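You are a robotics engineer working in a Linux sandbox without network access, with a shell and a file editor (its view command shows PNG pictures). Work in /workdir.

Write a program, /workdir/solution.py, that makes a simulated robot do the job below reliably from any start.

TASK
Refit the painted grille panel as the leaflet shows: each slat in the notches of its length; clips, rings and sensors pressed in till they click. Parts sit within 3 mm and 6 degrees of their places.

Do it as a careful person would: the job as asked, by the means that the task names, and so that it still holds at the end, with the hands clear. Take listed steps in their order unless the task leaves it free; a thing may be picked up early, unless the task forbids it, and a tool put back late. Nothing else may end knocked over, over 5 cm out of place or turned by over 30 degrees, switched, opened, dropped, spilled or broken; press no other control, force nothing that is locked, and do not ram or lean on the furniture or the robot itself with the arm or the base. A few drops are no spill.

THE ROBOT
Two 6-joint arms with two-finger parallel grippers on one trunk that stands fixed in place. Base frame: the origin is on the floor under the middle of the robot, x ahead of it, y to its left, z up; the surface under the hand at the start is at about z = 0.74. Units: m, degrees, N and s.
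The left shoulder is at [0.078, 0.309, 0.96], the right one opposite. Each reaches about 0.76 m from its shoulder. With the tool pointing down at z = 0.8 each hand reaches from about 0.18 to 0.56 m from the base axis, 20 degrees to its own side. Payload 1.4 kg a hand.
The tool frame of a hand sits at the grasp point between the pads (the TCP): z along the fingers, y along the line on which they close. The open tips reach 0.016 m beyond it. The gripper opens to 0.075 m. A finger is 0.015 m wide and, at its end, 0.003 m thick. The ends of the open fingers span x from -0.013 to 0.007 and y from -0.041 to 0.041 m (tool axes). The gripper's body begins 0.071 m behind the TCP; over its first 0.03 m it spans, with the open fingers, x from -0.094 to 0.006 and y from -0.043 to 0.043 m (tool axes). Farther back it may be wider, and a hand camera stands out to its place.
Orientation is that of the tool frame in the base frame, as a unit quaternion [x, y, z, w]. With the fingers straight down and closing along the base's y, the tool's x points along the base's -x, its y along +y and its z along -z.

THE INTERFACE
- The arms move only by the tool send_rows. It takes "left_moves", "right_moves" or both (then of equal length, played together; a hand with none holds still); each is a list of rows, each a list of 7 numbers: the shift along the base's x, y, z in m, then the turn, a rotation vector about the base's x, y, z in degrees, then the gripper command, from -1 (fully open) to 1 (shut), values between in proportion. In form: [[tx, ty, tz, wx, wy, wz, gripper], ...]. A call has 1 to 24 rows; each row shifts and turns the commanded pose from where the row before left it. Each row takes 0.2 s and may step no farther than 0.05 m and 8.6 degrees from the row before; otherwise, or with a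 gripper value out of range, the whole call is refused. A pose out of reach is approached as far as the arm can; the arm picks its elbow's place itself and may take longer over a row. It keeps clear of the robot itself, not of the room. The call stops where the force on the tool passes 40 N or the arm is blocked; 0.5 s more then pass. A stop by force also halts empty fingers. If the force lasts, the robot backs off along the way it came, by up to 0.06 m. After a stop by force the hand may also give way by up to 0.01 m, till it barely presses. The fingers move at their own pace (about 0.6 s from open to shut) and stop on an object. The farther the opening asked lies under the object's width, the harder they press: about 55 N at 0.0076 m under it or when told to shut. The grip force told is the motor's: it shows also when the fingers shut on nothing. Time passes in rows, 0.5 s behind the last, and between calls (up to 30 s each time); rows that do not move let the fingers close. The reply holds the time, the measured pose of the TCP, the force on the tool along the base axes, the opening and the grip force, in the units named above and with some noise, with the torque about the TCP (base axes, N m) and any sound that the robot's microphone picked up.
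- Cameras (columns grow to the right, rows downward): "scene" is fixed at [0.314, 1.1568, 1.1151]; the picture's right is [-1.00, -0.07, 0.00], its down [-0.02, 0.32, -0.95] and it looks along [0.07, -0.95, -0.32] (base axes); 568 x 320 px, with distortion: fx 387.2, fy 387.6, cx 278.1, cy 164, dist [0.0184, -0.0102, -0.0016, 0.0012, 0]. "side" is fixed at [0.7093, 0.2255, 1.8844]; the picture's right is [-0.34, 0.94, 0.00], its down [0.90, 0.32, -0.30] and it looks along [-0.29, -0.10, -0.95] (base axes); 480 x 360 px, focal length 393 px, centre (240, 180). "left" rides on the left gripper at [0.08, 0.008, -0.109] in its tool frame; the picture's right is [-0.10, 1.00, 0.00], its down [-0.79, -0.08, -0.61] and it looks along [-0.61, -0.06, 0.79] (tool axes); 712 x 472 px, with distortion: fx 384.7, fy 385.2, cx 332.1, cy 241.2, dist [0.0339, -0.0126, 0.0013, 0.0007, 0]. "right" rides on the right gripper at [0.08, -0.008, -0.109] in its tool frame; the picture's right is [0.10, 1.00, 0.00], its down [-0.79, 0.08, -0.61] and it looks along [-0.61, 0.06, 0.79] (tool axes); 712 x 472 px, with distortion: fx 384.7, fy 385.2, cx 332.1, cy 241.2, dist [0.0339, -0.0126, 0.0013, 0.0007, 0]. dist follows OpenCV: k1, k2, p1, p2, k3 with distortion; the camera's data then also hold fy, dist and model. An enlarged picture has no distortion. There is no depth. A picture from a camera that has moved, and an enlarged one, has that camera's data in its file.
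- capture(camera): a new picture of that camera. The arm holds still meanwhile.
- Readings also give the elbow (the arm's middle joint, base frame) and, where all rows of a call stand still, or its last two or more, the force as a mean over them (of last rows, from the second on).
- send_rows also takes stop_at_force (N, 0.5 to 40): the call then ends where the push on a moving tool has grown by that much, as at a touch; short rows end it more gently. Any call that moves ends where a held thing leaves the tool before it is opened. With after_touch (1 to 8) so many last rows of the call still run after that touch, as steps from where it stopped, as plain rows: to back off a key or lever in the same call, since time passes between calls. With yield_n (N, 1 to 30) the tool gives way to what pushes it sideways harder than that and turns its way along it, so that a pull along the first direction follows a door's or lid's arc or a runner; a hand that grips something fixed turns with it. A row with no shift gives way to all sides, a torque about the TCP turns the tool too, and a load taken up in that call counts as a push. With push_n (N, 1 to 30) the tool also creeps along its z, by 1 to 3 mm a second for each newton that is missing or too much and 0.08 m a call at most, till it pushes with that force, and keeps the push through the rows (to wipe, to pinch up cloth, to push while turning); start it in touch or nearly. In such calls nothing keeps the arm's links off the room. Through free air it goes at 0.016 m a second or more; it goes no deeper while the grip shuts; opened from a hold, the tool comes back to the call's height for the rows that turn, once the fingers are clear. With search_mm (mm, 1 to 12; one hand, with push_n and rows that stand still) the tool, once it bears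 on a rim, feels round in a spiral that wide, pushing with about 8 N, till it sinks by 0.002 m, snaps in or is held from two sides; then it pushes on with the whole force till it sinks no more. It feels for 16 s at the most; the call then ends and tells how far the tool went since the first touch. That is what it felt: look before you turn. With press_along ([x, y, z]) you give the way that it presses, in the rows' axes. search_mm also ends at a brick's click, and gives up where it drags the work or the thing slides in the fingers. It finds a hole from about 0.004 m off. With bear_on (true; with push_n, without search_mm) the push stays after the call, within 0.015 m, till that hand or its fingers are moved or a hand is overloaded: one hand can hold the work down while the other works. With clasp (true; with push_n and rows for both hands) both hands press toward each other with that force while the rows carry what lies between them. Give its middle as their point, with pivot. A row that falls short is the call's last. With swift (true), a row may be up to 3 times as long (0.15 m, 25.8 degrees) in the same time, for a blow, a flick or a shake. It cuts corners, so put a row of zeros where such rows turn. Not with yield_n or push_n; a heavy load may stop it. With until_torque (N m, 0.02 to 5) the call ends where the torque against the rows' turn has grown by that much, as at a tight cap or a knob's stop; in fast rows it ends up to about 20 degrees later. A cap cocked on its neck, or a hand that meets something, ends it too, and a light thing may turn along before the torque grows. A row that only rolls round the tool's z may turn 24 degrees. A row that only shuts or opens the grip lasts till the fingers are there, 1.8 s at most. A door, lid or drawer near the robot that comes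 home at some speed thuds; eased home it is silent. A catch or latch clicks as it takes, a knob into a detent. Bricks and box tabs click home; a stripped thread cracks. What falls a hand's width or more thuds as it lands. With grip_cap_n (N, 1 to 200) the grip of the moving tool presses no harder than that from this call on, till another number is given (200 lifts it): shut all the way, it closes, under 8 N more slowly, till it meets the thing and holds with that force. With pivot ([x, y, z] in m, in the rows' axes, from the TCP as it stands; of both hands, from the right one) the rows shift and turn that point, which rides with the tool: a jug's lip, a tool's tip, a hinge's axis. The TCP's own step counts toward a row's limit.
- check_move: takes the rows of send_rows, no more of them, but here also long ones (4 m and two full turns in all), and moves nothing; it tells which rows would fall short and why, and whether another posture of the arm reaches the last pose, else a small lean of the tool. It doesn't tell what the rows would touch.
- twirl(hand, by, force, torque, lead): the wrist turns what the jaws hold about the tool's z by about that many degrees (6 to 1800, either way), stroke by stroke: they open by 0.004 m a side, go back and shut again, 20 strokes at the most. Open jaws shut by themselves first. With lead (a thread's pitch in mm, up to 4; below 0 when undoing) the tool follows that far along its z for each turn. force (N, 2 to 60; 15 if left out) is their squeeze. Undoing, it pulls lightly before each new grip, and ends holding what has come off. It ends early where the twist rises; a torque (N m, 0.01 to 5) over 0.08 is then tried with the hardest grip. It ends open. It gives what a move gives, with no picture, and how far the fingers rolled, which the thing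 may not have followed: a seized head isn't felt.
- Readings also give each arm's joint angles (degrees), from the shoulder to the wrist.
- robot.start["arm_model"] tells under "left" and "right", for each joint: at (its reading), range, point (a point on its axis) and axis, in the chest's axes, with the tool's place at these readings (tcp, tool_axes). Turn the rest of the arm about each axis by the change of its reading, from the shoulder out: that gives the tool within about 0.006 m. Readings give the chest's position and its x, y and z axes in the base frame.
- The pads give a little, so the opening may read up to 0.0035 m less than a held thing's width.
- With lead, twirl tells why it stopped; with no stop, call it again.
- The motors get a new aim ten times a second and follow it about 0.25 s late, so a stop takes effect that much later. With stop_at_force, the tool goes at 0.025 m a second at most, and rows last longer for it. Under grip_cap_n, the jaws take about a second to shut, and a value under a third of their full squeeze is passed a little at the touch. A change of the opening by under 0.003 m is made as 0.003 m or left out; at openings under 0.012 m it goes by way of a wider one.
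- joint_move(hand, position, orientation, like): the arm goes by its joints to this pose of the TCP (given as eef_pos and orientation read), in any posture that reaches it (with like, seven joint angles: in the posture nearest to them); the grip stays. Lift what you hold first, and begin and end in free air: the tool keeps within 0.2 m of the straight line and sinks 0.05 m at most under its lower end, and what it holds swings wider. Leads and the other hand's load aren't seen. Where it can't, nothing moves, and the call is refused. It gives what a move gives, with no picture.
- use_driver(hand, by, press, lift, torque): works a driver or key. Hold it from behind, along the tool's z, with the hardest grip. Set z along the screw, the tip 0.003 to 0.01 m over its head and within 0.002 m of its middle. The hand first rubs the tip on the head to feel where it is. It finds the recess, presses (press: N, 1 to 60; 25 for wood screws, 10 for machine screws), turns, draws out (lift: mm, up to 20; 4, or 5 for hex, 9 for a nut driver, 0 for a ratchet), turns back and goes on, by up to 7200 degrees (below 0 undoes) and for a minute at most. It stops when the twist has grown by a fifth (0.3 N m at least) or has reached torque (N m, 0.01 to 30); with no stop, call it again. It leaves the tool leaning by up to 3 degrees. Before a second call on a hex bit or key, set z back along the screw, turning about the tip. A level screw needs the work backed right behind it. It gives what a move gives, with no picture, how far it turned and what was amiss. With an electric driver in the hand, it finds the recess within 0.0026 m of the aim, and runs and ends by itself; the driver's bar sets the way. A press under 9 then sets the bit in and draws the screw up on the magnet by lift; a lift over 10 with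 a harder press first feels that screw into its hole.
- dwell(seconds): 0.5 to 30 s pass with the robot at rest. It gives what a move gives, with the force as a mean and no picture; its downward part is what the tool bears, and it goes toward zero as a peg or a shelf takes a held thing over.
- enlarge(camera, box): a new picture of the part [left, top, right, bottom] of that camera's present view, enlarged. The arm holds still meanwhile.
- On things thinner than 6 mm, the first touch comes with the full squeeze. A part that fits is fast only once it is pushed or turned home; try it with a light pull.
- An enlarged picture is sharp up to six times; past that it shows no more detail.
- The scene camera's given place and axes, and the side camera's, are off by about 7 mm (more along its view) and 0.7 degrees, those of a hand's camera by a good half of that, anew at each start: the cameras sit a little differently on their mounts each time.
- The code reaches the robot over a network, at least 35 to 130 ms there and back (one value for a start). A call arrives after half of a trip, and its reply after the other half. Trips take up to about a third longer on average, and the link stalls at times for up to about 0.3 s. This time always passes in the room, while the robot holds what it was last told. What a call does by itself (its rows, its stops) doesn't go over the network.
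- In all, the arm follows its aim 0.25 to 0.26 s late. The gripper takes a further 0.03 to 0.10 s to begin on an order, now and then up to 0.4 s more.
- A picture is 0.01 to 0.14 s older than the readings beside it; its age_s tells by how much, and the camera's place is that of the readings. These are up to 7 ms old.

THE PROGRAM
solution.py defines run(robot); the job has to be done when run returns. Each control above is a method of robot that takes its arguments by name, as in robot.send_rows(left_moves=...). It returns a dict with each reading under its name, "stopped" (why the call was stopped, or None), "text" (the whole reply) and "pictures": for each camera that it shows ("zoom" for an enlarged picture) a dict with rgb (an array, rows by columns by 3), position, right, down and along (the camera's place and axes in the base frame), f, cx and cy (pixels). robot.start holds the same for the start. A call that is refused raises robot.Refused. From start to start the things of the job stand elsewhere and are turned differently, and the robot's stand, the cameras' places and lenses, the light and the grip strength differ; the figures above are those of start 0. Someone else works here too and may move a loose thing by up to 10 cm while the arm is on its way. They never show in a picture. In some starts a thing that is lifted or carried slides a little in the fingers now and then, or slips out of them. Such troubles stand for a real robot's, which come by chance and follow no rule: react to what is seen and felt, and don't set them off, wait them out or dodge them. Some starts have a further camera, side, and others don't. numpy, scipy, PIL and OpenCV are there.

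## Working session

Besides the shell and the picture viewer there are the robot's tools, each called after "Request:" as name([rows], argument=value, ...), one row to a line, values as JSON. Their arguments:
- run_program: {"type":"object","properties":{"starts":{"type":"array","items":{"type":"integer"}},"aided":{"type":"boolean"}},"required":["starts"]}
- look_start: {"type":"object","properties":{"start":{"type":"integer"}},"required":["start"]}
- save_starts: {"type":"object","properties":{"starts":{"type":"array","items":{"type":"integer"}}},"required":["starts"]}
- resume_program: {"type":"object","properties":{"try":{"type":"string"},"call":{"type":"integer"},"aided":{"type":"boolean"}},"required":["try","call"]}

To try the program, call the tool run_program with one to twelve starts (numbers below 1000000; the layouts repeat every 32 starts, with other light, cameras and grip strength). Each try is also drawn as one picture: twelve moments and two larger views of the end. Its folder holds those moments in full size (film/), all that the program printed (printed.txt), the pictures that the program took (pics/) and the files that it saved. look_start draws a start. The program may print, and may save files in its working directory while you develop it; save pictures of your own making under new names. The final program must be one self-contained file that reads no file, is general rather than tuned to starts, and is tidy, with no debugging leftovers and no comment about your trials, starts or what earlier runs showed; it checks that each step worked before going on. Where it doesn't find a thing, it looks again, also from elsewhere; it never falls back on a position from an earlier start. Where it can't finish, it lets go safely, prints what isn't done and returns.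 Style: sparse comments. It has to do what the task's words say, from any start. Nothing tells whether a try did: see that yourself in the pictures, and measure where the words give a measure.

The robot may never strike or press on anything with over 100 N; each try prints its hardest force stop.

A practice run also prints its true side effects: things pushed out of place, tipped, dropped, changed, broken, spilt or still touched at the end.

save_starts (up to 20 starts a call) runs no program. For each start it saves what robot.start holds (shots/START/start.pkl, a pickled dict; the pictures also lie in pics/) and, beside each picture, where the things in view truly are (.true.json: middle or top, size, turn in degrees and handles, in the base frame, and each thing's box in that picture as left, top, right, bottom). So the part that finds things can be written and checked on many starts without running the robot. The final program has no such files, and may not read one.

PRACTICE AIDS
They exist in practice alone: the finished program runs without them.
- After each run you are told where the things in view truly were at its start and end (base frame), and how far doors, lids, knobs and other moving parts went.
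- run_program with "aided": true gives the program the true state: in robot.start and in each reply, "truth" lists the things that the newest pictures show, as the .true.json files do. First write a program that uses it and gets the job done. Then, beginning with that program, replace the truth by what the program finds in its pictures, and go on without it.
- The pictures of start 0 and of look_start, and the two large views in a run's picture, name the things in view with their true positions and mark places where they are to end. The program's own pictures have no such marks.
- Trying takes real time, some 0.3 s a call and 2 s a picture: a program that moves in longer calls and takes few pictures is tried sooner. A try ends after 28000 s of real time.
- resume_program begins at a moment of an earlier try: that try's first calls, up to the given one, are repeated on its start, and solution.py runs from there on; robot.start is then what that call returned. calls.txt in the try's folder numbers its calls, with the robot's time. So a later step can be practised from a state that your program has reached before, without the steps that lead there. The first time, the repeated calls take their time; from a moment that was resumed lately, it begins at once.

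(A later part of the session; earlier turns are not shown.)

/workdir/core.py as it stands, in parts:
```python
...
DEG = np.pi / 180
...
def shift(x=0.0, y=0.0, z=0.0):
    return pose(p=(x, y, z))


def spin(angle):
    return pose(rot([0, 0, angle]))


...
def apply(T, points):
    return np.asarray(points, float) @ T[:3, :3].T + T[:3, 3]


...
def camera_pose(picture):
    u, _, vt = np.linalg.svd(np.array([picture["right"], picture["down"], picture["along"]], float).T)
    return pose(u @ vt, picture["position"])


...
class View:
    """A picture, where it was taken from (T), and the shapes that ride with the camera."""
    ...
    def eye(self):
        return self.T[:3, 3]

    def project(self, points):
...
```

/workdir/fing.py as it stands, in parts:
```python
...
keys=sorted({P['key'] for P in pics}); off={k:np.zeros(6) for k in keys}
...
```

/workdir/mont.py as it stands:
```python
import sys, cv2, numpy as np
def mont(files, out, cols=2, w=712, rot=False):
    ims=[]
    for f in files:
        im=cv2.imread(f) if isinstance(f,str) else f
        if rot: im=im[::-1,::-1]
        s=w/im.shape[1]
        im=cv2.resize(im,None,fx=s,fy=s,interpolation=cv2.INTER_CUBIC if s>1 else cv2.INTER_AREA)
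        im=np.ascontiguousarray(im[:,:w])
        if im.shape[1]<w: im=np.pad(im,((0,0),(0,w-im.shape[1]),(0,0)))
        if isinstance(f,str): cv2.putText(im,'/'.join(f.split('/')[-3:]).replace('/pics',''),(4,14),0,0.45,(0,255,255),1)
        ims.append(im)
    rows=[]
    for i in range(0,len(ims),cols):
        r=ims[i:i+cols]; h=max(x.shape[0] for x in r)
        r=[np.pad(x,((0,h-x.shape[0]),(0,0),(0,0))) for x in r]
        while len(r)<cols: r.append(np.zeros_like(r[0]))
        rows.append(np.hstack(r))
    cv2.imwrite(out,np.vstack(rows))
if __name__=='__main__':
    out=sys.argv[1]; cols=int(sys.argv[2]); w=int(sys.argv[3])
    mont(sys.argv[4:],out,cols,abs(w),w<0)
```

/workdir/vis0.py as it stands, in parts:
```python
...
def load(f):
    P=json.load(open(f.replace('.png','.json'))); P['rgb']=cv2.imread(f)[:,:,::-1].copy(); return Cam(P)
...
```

View /workdir/start0/pics/000_side.png

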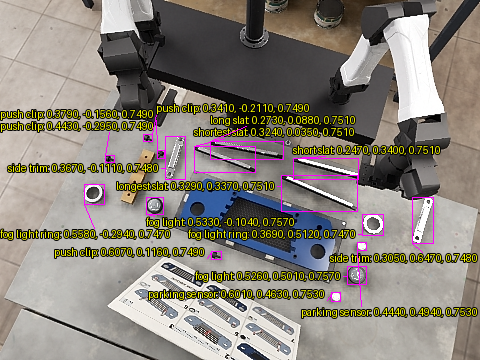

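View /workdir/start0/pics/000_left.png

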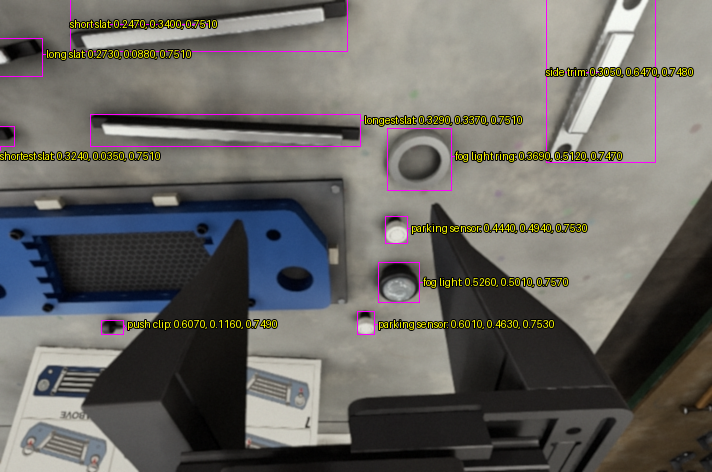

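```bash
cd /workdir && cat kin1.py && cat fing.py && sed -n '/def locate/,$p' ba0.py | head -70 && python3 -c "
import pickle,numpy as np
s=pickle.load(open('shots/0/start.pkl','rb'))
print(s.keys())
for h in ('left','right'):
  m=s['arm_model'][h]
  for k,v in m.items(): print(h,k,v)
for n in (1,2,3,7):
  s=pickle.load(open(f'shots/{n}/start.pkl','rb')); print(n,s['chest position'],s['chest axes'],s['left_eef_pos'],s['right_eef_pos'],s['arm_model']['left']['point'][0])
"
```

```text
from ba1 import *
from devlib import Kin
D,p=pickle.load(open('tmp/ba2.pkl','rb'))
def grav(K,q):
    p,R,P,A=K.fk(q,True); tau=np.zeros(6)
    ms=[(1,(P[1]+P[2])/2,1.2),(2,(P[2]+P[3])/2,0.9),(3,P[4],0.45),(4,P[5],0.35),(5,P[5]+R[:,2]*0.05,0.6)]
    for j,c,m in ms:
        for i in range(j+1): tau[i]+=A[i]@np.cross(c-P[i],[0,0,-9.81*m])
    return tau
rows=[]
for s in (0,1,7):
    log,st=pickle.load(open(f'runs/006_start{s}/log.pkl','rb'))
    K={n:Kin(st['arm_model'][n],np.array(st['chest position'])) for n in('left','right')}
    Tp0={0:shift(.484,.2,.768),1:shift(.533,.11,.768)@spin(.02),7:shift(.527,.11,.768)@spin(.02)}[s]
    for o in D:
        P=o['P']; n=P['cam']
        if o['s']!=s or n=='side': continue
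        k=[i for i,Q in enumerate(log) if np.allclose(Q['q'],P['q'])][-1]
        dq=np.sign(P['q']-log[k-1]['q'])
        Tc=camT(Cam(P)); e=gap(Tc,Tp0@o['T']); pp,R,Pt,A=K[n].fk(P['q'],True)
        J=np.vstack([np.cross(A,Tc[:3,3]-Pt).T,A.T]); Rt=P['R']
        JX=np.zeros((6,6)); JX[:3,:3]=Rt; JX[3:,3:]=Rt
        JP=np.zeros((6,6)); JP[:3,:3]=np.eye(3); JP[3:,3:]=np.eye(3); JP[:3,3:]=np.cross(np.eye(3),Tc[:3,3]-Tp0[:3,3]).T
        Jt=np.vstack([np.cross(A,pp-Pt).T,A.T]); mt=Jt.T@np.r_[P['F'],P['T']]
        rows.append(dict(s=s,n=n,e=e,J=J,JX=JX,JP=JP,g=grav(K[n],P['q']),dq=dq,mt=mt,q=P['q']))
W=np.r_[[1/0.4e-3]*3,[1/(0.08*DEG)]*3]
def run(feats,show=False):
    idx={}; A=[];b=[]
    def col(k,sig):
        if k not in idx: idx[k]=(len(idx),sig)
        return idx[k][0]
    for r in rows:
        M=np.zeros((6,400)); a=(r['s'],r['n'])
        for i in range(6):
            M[:,col(('dq',a,i),2*DEG)]=r['J'][:,i]; M[:,col(('X',a,i),4e-3 if i<3 else .4*DEG)]=r['JX'][:,i]; M[:,col(('P',r['s'],i),[.02,.02,.003,.001,.001,.05][i])]=r['JP'][:,i]
            for f,(fn,shared) in feats.items(): M[:,col((f,None if shared else a,i),0.5*DEG)]=r['J'][:,i]*fn(r)[i]
        A.append(M*W[:,None]); b.append(r['e']*W)
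    n=len(idx); A=np.vstack(A)[:,:n]; b=np.concatenate(b); pr=np.array([1/v[1]**2 for v in idx.values()])
    H=np.linalg.inv(A.T@A+np.diag(pr)); x=H@A.T@b; res=b-A@x; loo=[]
    for k in range(len(rows)):
        a=A[6*k:6*k+6]; loo.append(np.linalg.solve(np.eye(6)-a@H@a.T,res[6*k:6*k+6])/W)
    loo=np.array(loo); print(list(feats),'LOO mm',(np.median(abs(loo[:,:3]),0)*1483).round(2),'deg',(np.median(abs(loo[:,3:]),0)*1.483/DEG).round(3))
    if show:
        for f in list(feats)+['dq','X']:
            for a in sorted({k[1] for k in idx if k[0]==f},key=str): print('   ',f,a,np.array([x[idx[(f,a,i)][0]]/(MM if f=='X' and i<3 else DEG) for i in range(6)]).round(2))
run({}); G=lambda r:r['g']
run({'g':(G,True)}); run({'g':(G,False)}); run({'dir':(lambda r:r['dq'],True)}); run({'mt':(lambda r:r['mt'],True)})
run({'g':(G,True),'dir':(lambda r:r['dq'],True)})
run({'g':(G,True),'dir':(lambda r:r['dq'],True),'q':(lambda r:r['q']-np.radians([0,40,60,65,90,0]),False)})
run({'g':(G,True),'dir':(lambda r:r['dq'],True),'sg':(lambda r:np.tanh(r['g']/0.05),True)},True)
from ba0 import *
import glob
from scipy.optimize import least_squares
FP=dict(xf=6.3,zt=15.3,t0=2.8,t1=7.1,t2=21,xf2=6.3,xb=-7,s5=30,y5=0.5,y0=0.0,z1=24.4)
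def fedges(p,w):
    E=[]
    for s in(1,-1):
        def line(a,b,n,out,m=(0.1,0.9)):
            a=np.array(a,float);b=np.array(b,float)
            for v in(a,b): v[1]=(v[1]+w*500)*s
            for t in np.linspace(*m,n): E.append(np.r_[a+(b-a)*t,unit(b-a),np.array(out)*[1,s,1]])
        xf,zt=p['xf'],p['zt']
        line((xf,p['t0'],zt),(xf,p['t1'],zt-p['z1']),8,(0,1,0),(0.15,0.9))
        line((xf,p['t1'],zt-p['z1']),(p['xf2'],p['t2'],zt-50),10,(0,1,0),(0.1,0.7))
        line((xf,0,zt),(xf,p['t0'],zt),3,(0,0,1),(0.35,0.65))
        if w>0.02:
            line((xf,p['y0'],zt),(p['xb'],p['y0'],zt),4,(0,-1,0),(0.25,0.8))
            line((p['xb'],p['y0'],zt),(p['xb']-p['s5'],p['y5'],zt-35),12,(0,-1,0),(0.1,0.9))
    E=np.array(E); return E[:,:3]*MM,E[:,3:6],E[:,6:9]
pics=[]
for f in sorted(glob.glob('shots/*/start.pkl')):
    d=pickle.load(open(f,'rb'))
    for n in('left','right'):
        P=dict(d['pictures'][n]); P.update(R=Rotation.from_quat(d[n+'_orientation']).as_matrix(),p=np.array(d[n+'_eef_pos']),w=d[n+'_gripper_width'],key=(f.split('/')[1],n)); pics.append(P)
X0={n:[inv(pose(P['R'],P['p']))@camT(Cam(P)) for P in pics if P['key'][1]==n] for n in('left','right')}
for n in X0: print(n,np.array([gap(X0[n][0],T) for T in X0[n]]).std(0).round(4),X0[n][0].round(4)[:3,3])
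log,_=pickle.load(open('runs/007_start0/log.pkl','rb'))
for P in log[:20]: P['key']=('0',P['cam']); pics.append(P)
keys=sorted({P['key'] for P in pics}); off={k:np.zeros(6) for k in keys}
for P in pics: P['img']=prep(P['rgb']).astype(np.float16); P['X']=inv(pose(P['R'],P['p']))@camT(Cam(P)) if P['key'][0]!='0' else X0[P['key'][1]][0]
def getcam(P,o): c=Cam(P); setcam(c,nudge(P['X'],o)); return c
def normals(c,X,T,O):
    uv=c.proj(X); t=unit(c.proj(X+T*1e-4)-uv); n=np.c_[t[:,1],-t[:,0]]; n*=np.sign(((c.proj(X+O*1e-4)-uv)*n).sum(1))[:,None]; return uv,n
for P in pics[:48]:
    X,T,O=fedges(FP,P['w']); g=cv2.GaussianBlur(P['rgb'].max(2).astype(np.float32),(0,0),1.5); g=np.log(g+10); best=(-1e9,)
    for dx in np.arange(-14,14.1,1.):
      for dy in np.arange(-9,9.1,1.):
        for dd in(-6,0,6):
            o=np.r_[(np.array([.8,0,.6])*dx+[0,dy,0]+np.array([-.6,0,.8])*dd)*MM,0,0,0]
            if dx==-14 and dy==-9 and dd==-6: c=getcam(P,o*0); uv,n=normals(c,X,T,O)
            c.t=P['X'][:3,3]+o[:3]; uv=c.proj(X); a=np.round(uv+2.5*n).astype(int); b=np.round(uv-2.5*n).astype(int)
            sc=np.minimum(g[a[:,1],a[:,0]]-g[b[:,1],b[:,0]],0.5).sum()
            if sc>best[0]: best=(sc,o)
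    off[P['key']]=best[1]
free=[k for k in FP if k not in("xf2","xf","zt","y0")]; par=dict(FP); nf=len(free)
for it,(reach,sig) in enumerate([(8,4),(8,3),(6,3),(6,2),(4,1.5),(4,1),(3,.7),(3,.5),(3,.5)]):
    N=nf+6*len(keys); A=np.zeros((N,N)); b=np.zeros(N); rs=[]
    for P in pics:
        o=off[P['key']]; c=getcam(P,o); X,T,O=fedges(par,P['w']); uv,n=normals(c,X,T,O); z=P['f']/385
        ok=(uv>5).all(1)&(uv<np.array(P['rgb'].shape[1::-1])-6).all(1)
        of,stg=edges(P['img'].astype(np.float32),uv,n,int(reach*z),pol=np.ones(len(uv))); d,w=assign(of,stg,np.zeros(len(uv)),sig*z); w=w*ok/z**2*25
        J=np.zeros((len(uv),N)); k=nf+6*keys.index(P['key']); J[:,k:k+6]=jac(c,X,n)
        for j,f in enumerate(free):
            p2=dict(par); p2[f]+=.01; J[:,j]=((c.proj(fedges(p2,P['w'])[0])-uv)*n).sum(1)/.01
        A+=J.T@(J*w[:,None]); b+=J.T@(w*d); rs.append(np.sqrt((w*d*d).sum()/w.sum())/z)
    pr=np.r_[[1/3.**2]*nf,np.tile([1/(3e-3)**2]*3+[1/(.25*DEG)**2]*3,len(keys))]; cur=np.r_[[par[f]-FP[f] for f in free],np.ravel([off[k] for k in keys])]
    x=np.linalg.solve(A+np.diag(pr),b-pr*cur)
    for j,f in enumerate(free): par[f]+=x[j]
    for j,k in enumerate(keys): off[k]=off[k]+x[nf+6*j:nf+6*j+6]
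print(np.round(np.mean(rs),2),np.round(np.max(rs),2),{k:round(float(v),2) for k,v in par.items()})
for n in('left','right'):
    O=np.array([off[k] for k in keys if k[1]==n]); print(n,'mean',(O[:,:3].mean(0)/MM).round(1),'sd',(O[:,:3].std(0)/MM).round(1),(O[:,3:].std(0)/DEG).round(2),[(off[(s,n)][:3]/MM).round(1) for s in('0','1','7')])
from mont import mont
mont([draw(getcam(P,off[P['key']]),fedges(par,P['w'])[0]) for P in [pics[48+i] for i in(1,7,9,15)]],'tmp/a.png',2,712)
def locate(P,c,z=0.766):
    xs=np.arange(0.25,0.8,0.004); ys=np.arange(-0.25,0.6,0.004); X,Y=np.meshgrid(xs,ys,indexing='ij'); G=np.stack([X,Y,np.full_like(X,z)],-1)
    uv=c.proj(G).astype(np.float32); Hh,Ww=c.rgb.shape[:2]
    ok=((G-c.t)@c.R[2]>0.05)&(uv[...,0]>0)&(uv[...,0]<Ww-1)&(uv[...,1]>0)&(uv[...,1]<Hh-1)&~hand_hidden(P,c,G.reshape(-1,3)).reshape(X.shape)
    B=((cv2.remap(blue(c.rgb),uv[...,0],uv[...,1],1)-0.4)*ok).astype(np.float32); best=(-1e9,)
    g=np.arange(-60,61)*4.0; GX,GY=np.meshgrid(g,g,indexing='ij')
    for a in np.radians(np.arange(-12,13,2)):
        k=top_mask(GX*np.cos(a)+GY*np.sin(a),-GX*np.sin(a)+GY*np.cos(a)).astype(np.float32)
        r=cv2.filter2D(B,-1,k,borderType=cv2.BORDER_CONSTANT); i,j=np.unravel_index(r.argmax(),r.shape)
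        if r[i,j]>best[0]: best=(r[i,j],xs[i],ys[j],a)
    return shift(best[1],best[2],z)@spin(best[3])
def setcam(c,T): c.R=T[:3,:3].T.copy(); c.t=T[:3,3].copy()
def camT(c): return pose(c.R.T,c.t)
def match(P,c,img,X,T,N,reach,sig):
    uv=c.proj(X); Hh,Ww=img.shape[:2]
    ok=((X-c.t)@c.R[2]>0.03)&(uv[:,0]>4)&(uv[:,0]<Ww-5)&(uv[:,1]>4)&(uv[:,1]<Hh-5)&((unit(c.t-X)*N).sum(1)>0.15)&~hand_hidden(P,c,X)
    i=np.where(ok)[0]; uv=uv[i]; t=unit(c.proj(X[i]+T[i]*1e-4)-uv); n=np.c_[t[:,1],-t[:,0]]
    off,st=edges(img,uv,n,reach); return i,uv,n,off,st
def assign(off,st,pred,sig):
    q=st**2/(st**2+36)*np.sqrt(st/(st.max(1,keepdims=True)+1e-6))/(1+((off-pred[:,None])/sig)**2)**2
    k=q.argmax(1); r=np.arange(len(k)); return off[r,k],q[r,k]
def jac(c,X,n):
    T=camT(c); u0=c.proj(X); J=[]
    for k in range(6):
        d=np.zeros(6); d[k]=1e-5; setcam(c,nudge(T,d)); J.append(((c.proj(X)-u0)*n).sum(1)/1e-5)
    setcam(c,T); return np.array(J).T
def fit(P,c,img,M,sched=((16,8),(10,4),(6,2),(4,1),(3,0.7))):
    X,T,N,_=M
    for reach,sig in sched:
        i,uv,n,off,st=match(P,c,img,X,T,N,reach,sig); J=jac(c,X[i],n); x=np.zeros(6)
        for it in range(6):
            d,w=assign(off,st,J@x,sig); x=np.linalg.solve(J.T@(J*w[:,None])+np.diag([1e3]*3+[1e2]*3)*sig**2,J.T@(w*d))
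        setcam(c,nudge(camT(c),x))
    r=d-J@x; return (w>0.25).mean(),np.sqrt((w*r*r).sum()/w.sum()),len(i)
def draw(c,X,sc=1):
    im=cv2.resize(c.rgb[:,:,::-1],None,fx=sc,fy=sc,interpolation=cv2.INTER_CUBIC)
    for u in (c.proj(X)+0.5)*sc-0.5:
        if abs(u).max()<3000: cv2.circle(im,(int(u[0]*16),int(u[1]*16)),14,(0,255,255),-1,cv2.LINE_AA,4)
    return im
if __name__=='__main__':
    M=panel_edges(PAR); out=[]
    for s in (0,1,7):
        log,st=pickle.load(open(f'runs/006_start{s}/log.pkl','rb'))
        for P in log[1:]:
            c=Cam(P); Tp=locate(P,c); setcam(c,inv(Tp)@camT(c)); img=prep(c.rgb)
            r=fit(P,c,img,M); out.append(dict(s=s,P=P,T=camT(c),r=r))
        print(s,[(round(o['r'][0],2),round(o['r'][1],2)) for o in out if o['s']==s])
    pickle.dump(out,open('tmp/ba.pkl','wb'))
dict_keys(['stopped', 'text', 'time', 'left_eef_pos', 'left_orientation', 'left_contact_force', 'left_torque', 'left_gripper_width', 'left_grip_force', 'left_joint angles', 'left_elbow', 'right_eef_pos', 'right_orientation', 'right_contact_force', 'right_torque', 'right_gripper_width', 'right_grip_force', 'right_joint angles', 'right_elbow', 'chest position', 'chest axes', 'pictures', 'arm_model'])
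left at [-27.44, 5.54, 0.0, 101.28, 72.89, 90.45, -27.23]
left range [[-148.0, 173.0], [-88.0, 118.0], [0.0, 0.0], [2.0, 175.0], [-88.0, 88.0], [2.0, 178.0], [-118.0, 118.0]]
left point [[0.06, 0.3, -0.0409], [0.0778, 0.3092, 0.0], [0.0778, 0.3092, 0.0], [0.1004, 0.3209, 0.2628], [0.3239, 0.437, 0.2493], [0.3593, 0.4554, 0.1755], [0.3243, 0.4375, 0.14]]
left axis [[0.0, 0.0, -1.0], [-0.4608, 0.8875, 0.0], [0.0, 0.0, 0.0], [-0.4608, 0.8875, 0.0], [-0.4608, 0.8875, 0.0], [0.8875, 0.4607, 0.0052], [-0.001, -0.0094, 1.0]]
left slides [False, False, False, False, False, False, False]
left tcp [0.2804, 0.4386, 0.009]
left tool_axes [[-1.0, -0.0037, -0.001], [-0.0037, 1.0, 0.0094], [0.001, 0.0094, -1.0]]
right at [28.08, 10.52, 0.0, 95.63, 73.7, 90.09, 27.89]
right range [[-148.0, 173.0], [-88.0, 118.0], [0.0, 0.0], [2.0, 175.0], [-88.0, 88.0], [2.0, 178.0], [-118.0, 118.0]]
right point [[0.06, -0.3, -0.0409], [0.0776, -0.2906, 0.0], [0.0776, -0.2906, 0.0], [0.1202, -0.2679, 0.2596], [0.3425, -0.1492, 0.249], [0.3775, -0.1306, 0.1752], [0.3428, -0.1492, 0.1397]]
right axis [[0.0, 0.0, 1.0], [-0.4707, 0.8823, 0.0], [0.0, 0.0, 0.0], [-0.4707, 0.8823, 0.0], [-0.4707, 0.8823, 0.0], [-0.8823, -0.4707, -0.0026], [0.003, -0.0001, -1.0]]
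right slides [False, False, False, False, False, False, False]
right tcp [0.2992, -0.1493, 0.0086]
right tool_axes [[-1.0, -0.0033, -0.003], [-0.0033, 1.0, -0.0001], [0.003, -0.0001, -1.0]]
1 [0.0001, 0.0, 0.9602] [[1.0, -0.0002, 0.0], [0.0002, 1.0, 0.0], [0.0, 0.0, 1.0]] [0.2699, 0.0416, 0.9686] [0.3139, -0.2391, 0.9978] [0.06, 0.3, -0.0409]
2 [-0.0001, 0.0, 0.9602] [[1.0, -0.0002, 0.0], [0.0002, 1.0, 0.0], [0.0, 0.0, 1.0]] [0.2357, 0.4867, 0.9685] [0.317, -0.1073, 0.9688] [0.06, 0.3, -0.0409]
3 [0.0, 0.0001, 0.96] [[1.0, -0.0002, 0.0], [0.0002, 1.0, 0.0], [0.0, 0.0, 1.0]] [0.2984, 0.3971, 0.9692] [0.3009, -0.2551, 0.9684] [0.06, 0.3, -0.0409]
7 [0.0, -0.0001, 0.96] [[1.0, -0.0002, 0.0], [0.0002, 1.0, 0.0], [0.0, 0.0, 1.0]] [0.294, 0.4103, 0.9969] [0.2959, -0.2616, 0.9689] [0.06, 0.3, -0.0409]
```

```bash
cd /workdir && python3 mont.py tmp/m.png 3 568 shots/{0,1,2,3,4,5}/pics/*scene*.png 2>&1 | tail -1; ls shots/0 shots/0/pics; cat mont.py
```

```text
shots/0:
pics
start.pkl

shots/0/pics:
000_left.json
000_left.png
000_left.true.json
000_right.json
000_right.png
000_right.true.json
000_scene.json
000_scene.png
000_scene.true.json
000_side.json
000_side.png
000_side.true.json
import sys, cv2, numpy as np
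def mont(files, out, cols=2, w=712, rot=False):
    ims=[]
    for f in files:
        im=cv2.imread(f) if isinstance(f,str) else f
        if rot: im=im[::-1,::-1]
        s=w/im.shape[1]
        im=cv2.resize(im,None,fx=s,fy=s,interpolation=cv2.INTER_CUBIC if s>1 else cv2.INTER_AREA)
        im=np.ascontiguousarray(im[:,:w])
        if im.shape[1]<w: im=np.pad(im,((0,0),(0,w-im.shape[1]),(0,0)))
        if isinstance(f,str): cv2.putText(im,'/'.join(f.split('/')[-3:]).replace('/pics',''),(4,14),0,0.45,(0,255,255),1)
        ims.append(im)
    rows=[]
    for i in range(0,len(ims),cols):
        r=ims[i:i+cols]; h=max(x.shape[0] for x in r)
        r=[np.pad(x,((0,h-x.shape[0]),(0,0),(0,0))) for x in r]
        while len(r)<cols: r.append(np.zeros_like(r[0]))
        rows.append(np.hstack(r))
    cv2.imwrite(out,np.vstack(rows))
if __name__=='__main__':
    out=sys.argv[1]; cols=int(sys.argv[2]); w=int(sys.argv[3])
    mont(sys.argv[4:],out,cols,abs(w),w<0)
```

View /workdir/tmp/m.png

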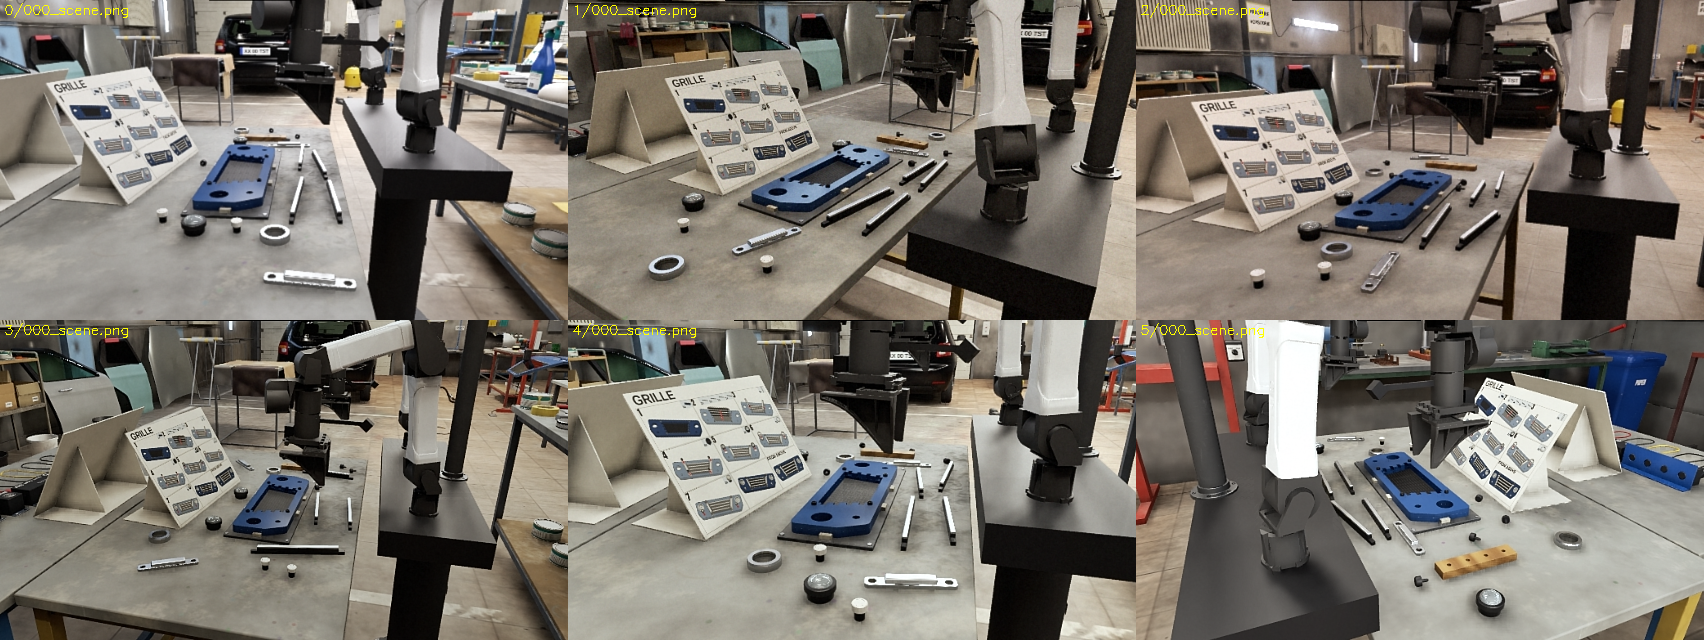

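```bash
cd /workdir && python3 mont.py tmp/m2.png 4 480 shots/{0,1,2,3,4,5,6,7,8,9,10,11}/pics/*side*.png; python3 -c "
import pickle,numpy as np,json
s=pickle.load(open('shots/0/start.pkl','rb'))
print({k:v for k,v in s['pictures']['left'].items() if k!='rgb'})
print(open('shots/0/pics/000_side.true.json').read()[:900])
"; cat tab.py
```

```text
{'position': array([0.2003, 0.4454, 1.077 ]), 'right': array([0.0925, 0.9956, 0.0086]), 'down': array([ 0.7872, -0.0784,  0.6117]), 'along': array([ 0.6098, -0.0498, -0.791 ]), 'f': 384.7, 'cx': 332.1, 'cy': 241.2, 'fy': 385.2, 'dist': array([ 0.0339, -0.0126,  0.0013,  0.0007,  0.    ]), 'model': 'radial', 'age_s': 0.029}
{"time_s": 0.0, "things": [{"name": "shortest slat", "centre": [0.324, 0.035, 0.751], "size": [0.2, 0.01, 0.022], "yaw": -92.0, "tilt": 0, "foot_top_z": [0.74, 0.762], "box": [194, 146, 255, 172]}, {"name": "short slat", "centre": [0.247, 0.34, 0.751], "size": [0.214, 0.01, 0.022], "yaw": -87.0, "tilt": 0, "foot_top_z": [0.74, 0.762], "box": [293, 158, 358, 179]}, {"name": "long slat", "centre": [0.273, 0.088, 0.751], "size": [0.226, 0.01, 0.022], "yaw": -82.0, "tilt": 0, "foot_top_z": [0.74, 0.762], "box": [210, 141, 283, 159]}, {"name": "longest slat", "centre": [0.329, 0.337, 0.751], "size": [0.24, 0.01, 0.022], "yaw": -95.0, "tilt": 0, "foot_top_z": [0.74, 0.762], "box": [281, 175, 357, 211]}, {"name": "side trim", "centre": [0.305, 0.647, 0.748], "size": [0.022, 0.142, 0.016], "yaw": -94.0, "tilt": 0, "foot_top_z": [0.74, 0.756], "box": [412, 197, 433, 243]}, {"name": "fog light", "
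import json,glob,pickle,numpy as np
def truth(s):
    T={}
    for f in glob.glob(f'shots/{s}/pics/*.true.json'):
        for t in json.load(open(f))['things']:
            T[(t['name'],tuple(t['centre']))]=t
    return list(T.values())
if __name__=='__main__':
  for s in list(range(16))+[32,33]:
    d=pickle.load(open(f'shots/{s}/start.pkl','rb'))
    T=truth(s)
    print(s,len(T),'L',d['left_eef_pos'],'R',d['right_eef_pos'],d['chest position'], 'z',T[0]['foot_top_z'][0], 'f',d['pictures']['left']['f'],d['pictures']['left']['rgb'].shape,d['pictures']['right']['f'],d['pictures']['right']['rgb'].shape)
    ab={'shortest slat':'s1','short slat':'s2','long slat':'s3','longest slat':'s4','side trim':'tr','fog light':'fog','fog light ring':'ring','parking sensor':'sen','push clip':'clip'}
    print('   ','; '.join(f"{ab.get(t['name'],t['name'])} {int(t['centre'][0]*1000)},{int(t['centre'][1]*1000)}"+(f" y{t['yaw']:.0f}" if t['name'] in('side trim','push clip') or 'slat' in t['name'] else '')+(f" t{t['tilt']}" if t['tilt'] not in (0,90) or (t['tilt']==0)==(t['name']=='push clip') else '') for t in sorted(T,key=lambda t:t['name'])))
  print({(t['name'],tuple(t['size'])) for s in range(16) for t in truth(s)})
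```

View /workdir/tmp/m2.png

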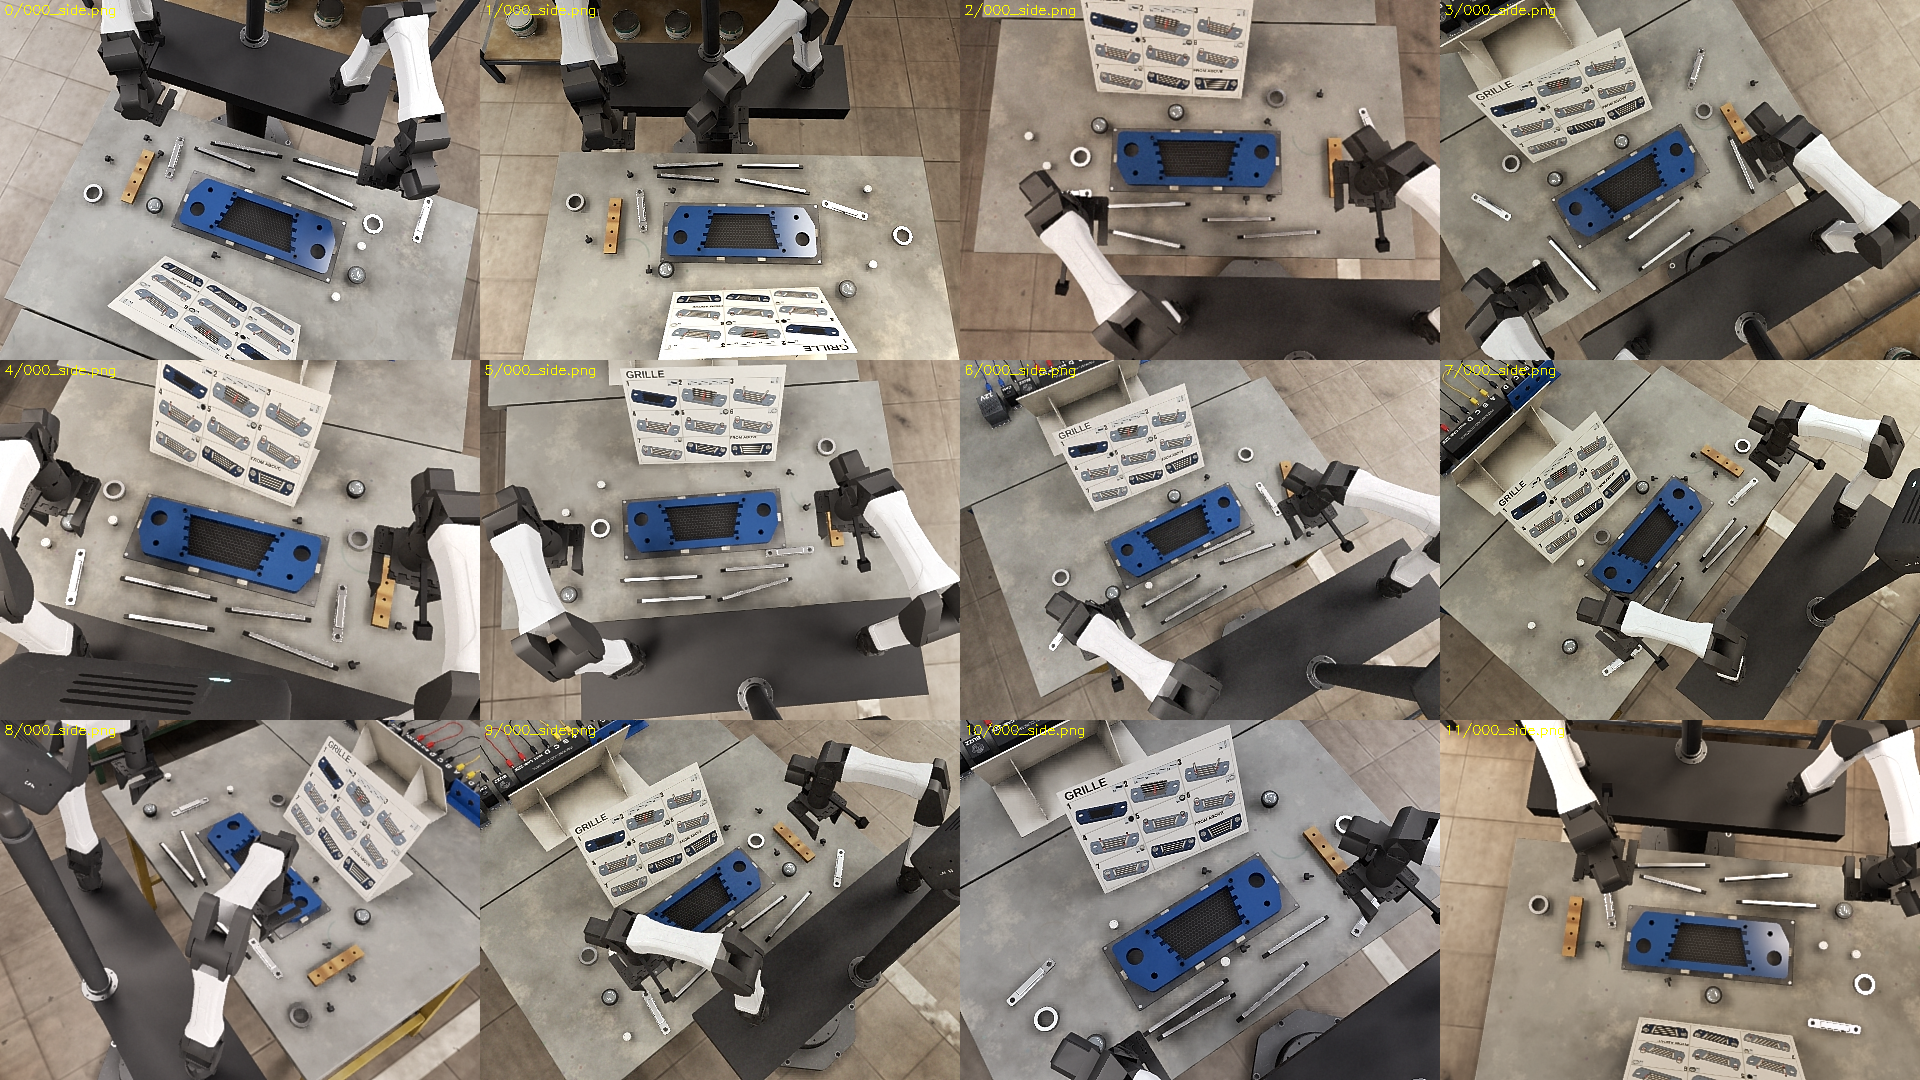

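```bash
cd /workdir && cat > leaf.py <<'E'
from core import *
import pickle
from scipy.optimize import least_squares
obs={(5,'side'):[(142,8),(306,4),(299,101),(159,104)],(6,'side'):[(91,71),(225,23),(244,111),(129,151)],(10,'side'):[(98,65),(270,15),(285,125),(142,174)],(3,'side'):[(28,92),(182,28),(212,113),(86,162)],(4,'scene'):[(54,74),(199,57),(255,151),(138,212)],(0,'scene'):[(47,82),(150,68),(192,147),(128,203)],(2,'scene'):[(24,101),(174,92),(222,171),(100,225)]}
for (s,c),uv in obs.items():
    P=pickle.load(open(f'shots/{s}/start.pkl','rb'))['pictures'][c]; v=View(P,camera_pose(P))
    def f(x):
        X,Y,a,W,H,l=x; T=shift(X,Y,0.742)@spin(a)
        return (v.project(apply(T,[(H*np.sin(l),W/2,H*np.cos(l)),(H*np.sin(l),-W/2,H*np.cos(l)),(0,-W/2,0),(0,W/2,0)]))-uv).ravel()
    r=least_squares(f,[.65,.15,0,.4,.28,.5]); x=r.x
    print(s,c,x[:2].round(3),round(x[2]/DEG,1),x[3:5].round(3),round(x[5]/DEG,1),np.abs(r.fun).max().round(1))
# beam: top face corners in side pictures
for s,c,uv in [(11,'side',[(88,88),(403,106)]),(1,'side',[(74,104),(370,111)]),(0,'side',[(112,80),(372,141)])]:
    P=pickle.load(open(f'shots/{s}/start.pkl','rb'))['pictures'][c]; v=View(P,camera_pose(P))
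    for u in uv:
        d=v.T[:3,:3]@np.r_[(np.array(u)-v.centre)/v.f,1]
        print(s,[ (v.eye+d*(z-v.eye[2])/d[2]).round(3) for z in (0.85,0.90)])
E
python3 leaf.py; python3 tab.py; python3 mont.py tmp/m.png 2 960 shots/{11,1}/pics/*side*.png shots/{0,4}/pics/*scene*.png
```

```text
5 side [0.624 0.071] -2.7 [0.435 0.287] 39.2 0.7
6 side [0.712 0.174] -6.2 [0.426 0.3  ] 34.3 1.9
10 side [0.701 0.12 ] -13.3 [0.403 0.31 ] 31.7 0.9
3 side [0.682 0.13 ] -8.0 [0.439 0.285] 38.3 1.6
4 scene [0.614 0.136] -13.5 [0.448 0.316] 35.8 0.9
0 scene [0.709 0.119] -3.0 [0.483 0.305] 27.1 2.2
2 scene [0.725 0.302] -3.9 [0.497 0.304] 35.6 3.2
11 [array([ 0.167, -0.416,  0.85 ]), array([ 0.186, -0.395,  0.9  ])]
11 [array([0.14 , 0.441, 0.85 ]), array([0.16 , 0.422, 0.9  ])]
1 [array([ 0.154, -0.48 ,  0.85 ]), array([ 0.184, -0.455,  0.9  ])]
1 [array([0.167, 0.44 , 0.85 ]), array([0.197, 0.421, 0.9  ])]
0 [array([ 0.232, -0.354,  0.85 ]), array([ 0.255, -0.326,  0.9  ])]
0 [array([0.161, 0.43 , 0.85 ]), array([0.188, 0.42 , 0.9  ])]
0 16 L [0.2805, 0.4386, 0.9691] R [0.2991, -0.1493, 0.9686] [0.0001, 0.0, 0.96] z 0.74 f 384.7 (472, 712, 3) 384.7 (472, 712, 3)
    fog 526,501; fog 533,-104; ring 369,512; ring 558,-294; s3 273,88 y-82; s4 329,337 y-95; sen 444,494; sen 601,463; clip 443,-295 y96; clip 607,116 y87; clip 379,-156 y-11; clip 341,-211 y81; s2 247,340 y-87; s1 324,35 y-92; tr 305,647 y-94; tr 367,-111 y-84
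1 16 L [0.2699, 0.0416, 0.9686] R [0.3139, -0.2391, 0.9978] [0.0001, 0.0, 0.9602] z 0.74 f 384.7 (472, 712, 3) 384.7 (472, 712, 3)
    fog 691,403; fog 646,-118; ring 533,587; ring 443,-417; s3 314,-70 y-86; s4 381,199 y80; sen 621,483; sen 389,496; clip 398,-120 y-114; clip 643,-171 y-174; clip 557,-361 y-149; clip 345,-258 y-147; s2 313,195 y-90; s1 357,-69 y-94; tr 454,422 y161; tr 463,-209 y-80
2 16 L [0.2357, 0.4867, 0.9685] R [0.317, -0.1073, 0.9688] [-0.0001, 0.0, 0.9602] z 0.74 f 384.7 (472, 712, 3) 384.7 (472, 712, 3)
    fog 574,525; fog 617,310; ring 484,575; ring 670,21; s3 276,22 y-85; s4 350,383 y-87; sen 539,721; sen 454,663; clip 377,41 y-160; clip 594,45 y-137; clip 368,110 y178; clip 688,-107 y-15; s2 258,380 y-101; s1 315,131 y-88; tr 376,609 y4; tr 577,-249 y-70
3 16 L [0.2984, 0.3971, 0.9692] R [0.3009, -0.2551, 0.9684] [0.0, 0.0001, 0.96] z 0.74 f 384.7 (472, 712, 3) 384.7 (472, 712, 3)
    fog 617,293; fog 613,54; ring 734,392; ring 569,-223; s3 351,88 y-83; s4 357,377 y13; sen 419,469; sen 351,484; clip 564,-412 y-106; clip 266,-301 y-164; clip 369,-84 y-151; clip 307,-343 y159; s2 248,105 y-84; s1 358,-236 y172; tr 647,514 y119; tr 704,-276 y43
4 16 L [0.2987, 0.3953, 0.9656] R [0.3062, -0.2491, 1.0243] [-0.0001, -0.0001, 0.9601] z 0.74 f 384.7 (472, 712, 3) 384.7 (472, 712, 3)
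    fog 386,493; fog 667,-177; ring 507,427; ring 534,-210; s3 224,-106 y-96; s4 290,205 y-88; sen 419,393; sen 319,528; clip 512,-367 y132; clip 232,-250 y-59; clip 545,-51 y102; clip 342,-338 y-93; s2 212,177 y-84; s1 291,-39 y-82; tr 261,430 y-78; tr 342,-198 y95
5 16 L [0.2799, 0.4326, 0.9915] R [0.3223, -0.2278, 0.9686] [-0.0, -0.0001, 0.9599] z 0.74 f 384.7 (472, 712, 3) 384.7 (472, 712, 3)
    fog 249,498; fog 366,-409; ring 439,405; ring 644,-298; s3 223,-35 y-78; s4 275,234 y88; sen 492,504; sen 571,398; clip 458,-216 y-54; clip 287,-306 y-9; clip 567,-178 y-123; clip 577,-45 y41; s2 213,200 y-91; s1 285,-40 y-90; tr 377,599 y-108; tr 326,-148 y-180
6 16 L [0.269, 0.4467, 0.9682] R [0.2991, -0.1481, 0.9685] [0.0, -0.0, 0.9602] z 0.74 f 384.7 (472, 712, 3) 384.7 (472, 712, 3)
    fog 446,430; fog 656,107; ring 574,560; ring 687,-198; s3 425,37 y-93; s4 295,217 y-88; sen 361,423; sen 414,319; clip 337,-154 y-19; clip 415,-253 y-102; clip 320,-239 y-117; clip 670,-27 y127; s2 368,263 y-88; s1 360,-17 y-98; tr 415,609 y-150; tr 499,-182 y92
7 16 L [0.294, 0.4103, 0.9969] R [0.2959, -0.2616, 0.9689] [0.0, -0.0001, 0.96] z 0.74 f 384.7 (472, 712, 3) 384.7 (472, 712, 3)
    fog 498,536; fog 670,-26; ring 664,199; ring 493,-387; s3 309,-26 y-95; s4 406,229 y-92; sen 636,562; sen 654,314; clip 607,-244 y176; clip 663,-84 y-140; clip 579,-147 y-50 t95; clip 500,-230 y134; s2 347,247 y-83; s1 347,-38 y-90; tr 347,466 y165; tr 384,-238 y173
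8 16 L [0.2659, 0.4559, 0.967] R [0.3148, -0.114, 0.9686] [0.0, -0.0, 0.96] z 0.74 f 384.7 (472, 712, 3) 384.7 (472, 712, 3)
    fog 361,553; fog 674,-163; ring 755,365; ring 346,-303; s3 320,20 y-84; s4 384,307 y-100; sen 640,489; sen 491,665; clip 533,-176 y131; clip 425,-323 y71; clip 525,-289 y91; clip 647,19 y-161; s2 328,308 y-87; s1 414,15 y-90; tr 488,505 y-92; tr 369,-114 y0
9 16 L [0.2579, 0.4631, 0.9925] R [0.3018, -0.1443, 1.0163] [0.0001, 0.0001, 0.9601] z 0.74 f 384.7 (472, 712, 3) 384.7 (472, 712, 3)
    fog 367,578; fog 346,-103; ring 515,559; ring 497,-93; s3 230,3 y-81; s4 259,328 y-84; sen 473,498; sen 245,603; clip 586,-181 y18; clip 425,-119 y-17; clip 350,-263 y144; clip 601,-54 y-92; s2 321,249 y-91; s1 287,63 y-91; tr 254,501 y-97; tr 251,-239 y39
10 16 L [0.2723, 0.4493, 0.9894] R [0.3036, -0.1392, 0.9686] [0.0001, 0.0, 0.9601] z 0.74 f 384.7 (472, 712, 3) 384.7 (472, 712, 3)
    fog 426,512; fog 731,-205; ring 543,582; ring 555,-334; s3 301,96 y-85; s4 385,290 y-90; sen 422,154; sen 652,334; clip 425,90 y-99; clip 650,57 y-130; clip 396,-211 y162; clip 491,-159 y-123; s2 353,282 y87; s1 381,-33 y-92; tr 642,574 y15; tr 327,-224 y19
11 16 L [0.2825, 0.4332, 0.9677] R [0.2979, -0.1511, 1.0019] [0.0, -0.0001, 0.96] z 0.74 f 384.7 (472, 712, 3) 384.7 (472, 712, 3)
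    fog 349,472; fog 617,123; ring 549,537; ring 412,-397; s3 262,-28 y-84; s4 346,288 y-88; sen 454,417; sen 470,508; clip 510,-206 y78; clip 267,-176 y-96; clip 321,-303 y-166; clip 595,-3 y22; s2 275,220 y-81; s1 316,-19 y-99; tr 669,459 y-3; tr 391,-196 y-75
12 16 L [0.3401, 0.1996, 0.9688] R [0.3223, -0.0866, 0.9689] [-0.0, 0.0, 0.9602] z 0.74 f 384.7 (472, 712, 3) 384.7 (472, 712, 3)
    fog 372,544; fog 292,-7; ring 433,711; ring 430,-49; s3 213,76 y-94; s4 320,326 y92; sen 270,347; sen 555,544; clip 573,-138 y-173; clip 484,-234 y-172; clip 564,110 y-31; clip 341,-77 y-79; s2 225,445 y-91; s1 267,184 y94; tr 281,654 y37; tr 250,-145 y-10
13 16 L [0.2807, 0.4332, 1.0135] R [0.3192, -0.2324, 0.9687] [0.0, -0.0001, 0.96] z 0.74 f 384.7 (472, 712, 3) 384.7 (472, 712, 3)
    fog 172,552; fog 567,-139; ring 490,444; ring 338,-312; s3 189,30 y-87; s4 538,246 y80; sen 264,412; sen 244,558; clip 503,-48 y-105; clip 463,-355 y159; clip 539,-206 y126; clip 428,-297 y161; s2 217,272 y-95; s1 252,43 y-92; tr 399,564 y13; tr 321,-167 y-70
14 16 L [0.2768, 0.4395, 0.9666] R [0.2942, -0.1579, 1.0094] [0.0, -0.0001, 0.96] z 0.74 f 384.7 (472, 712, 3) 384.7 (472, 712, 3)
    fog 707,444; fog 451,-321; ring 570,626; ring 482,-144; s3 345,26 y97; s4 402,349 y-106; sen 642,277; sen 629,485; clip 588,-184 y7; clip 739,-181 y-161; clip 419,27 y160; clip 554,-351 y93; s2 327,310 y-85; s1 302,62 y-91; tr 423,599 y167; tr 335,-232 y-165
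15 16 L [0.2441, 0.4851, 0.9684] R [0.264, -0.0735, 1.0102] [0.0002, -0.0, 0.9599] z 0.74 f 384.7 (472, 712, 3) 384.7 (472, 712, 3)
    fog 707,477; fog 512,-84; ring 340,612; ring 608,211; s3 282,43 y94; s4 308,347 y-92; sen 624,474; sen 606,633; clip 322,-141 y-56; clip 628,-127 y-168; clip 627,-47 y-173; clip 441,-122 y-32; s2 240,304 y-91; s1 346,71 y-83; tr 427,518 y-102; tr 333,-278 y-100
32 16 L [0.2806, 0.4384, 0.9688] R [0.325, -0.2245, 0.9921] [0.0, 0.0001, 0.9601] z 0.74 f 384.7 (472, 712, 3) 384.7 (472, 712, 3)
    fog 526,501; fog 533,-104; ring 369,512; ring 558,-294; s3 273,88 y-82; s4 330,337 y-95; sen 444,494; sen 601,463; clip 443,-295 y96; clip 607,116 y87; clip 379,-156 y-11; clip 341,-211 y81; s2 247,340 y-87; s1 324,35 y-92; tr 306,647 y-94; tr 367,-111 y-84
33 16 L [0.2936, 0.4055, 0.9663] R [0.3057, -0.2496, 0.9686] [-0.0, -0.0, 0.96] z 0.74 f 384.7 (472, 712, 3) 384.7 (472, 712, 3)
    fog 691,403; fog 646,-118; ring 533,587; ring 443,-417; s3 314,-70 y-86; s4 381,199 y80; sen 621,483; sen 389,496; clip 398,-120 y-114; clip 643,-171 y-174; clip 557,-361 y-149; clip 345,-258 y-147; s2 313,195 y-90; s1 357,-69 y-94; tr 454,422 y161; tr 463,-209 y-80
{('longest slat', (0.24, 0.01, 0.022)), ('push clip', (0.019, 0.019, 0.025)), ('side trim', (0.022, 0.142, 0.016)), ('fog light ring', (0.058, 0.058, 0.014)), ('long slat', (0.226, 0.01, 0.022)), ('short slat', (0.214, 0.01, 0.022)), ('parking sensor', (0.022, 0.022, 0.026)), ('fog light', (0.048, 0.048, 0.034)), ('shortest slat', (0.2, 0.01, 0.022))}
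```

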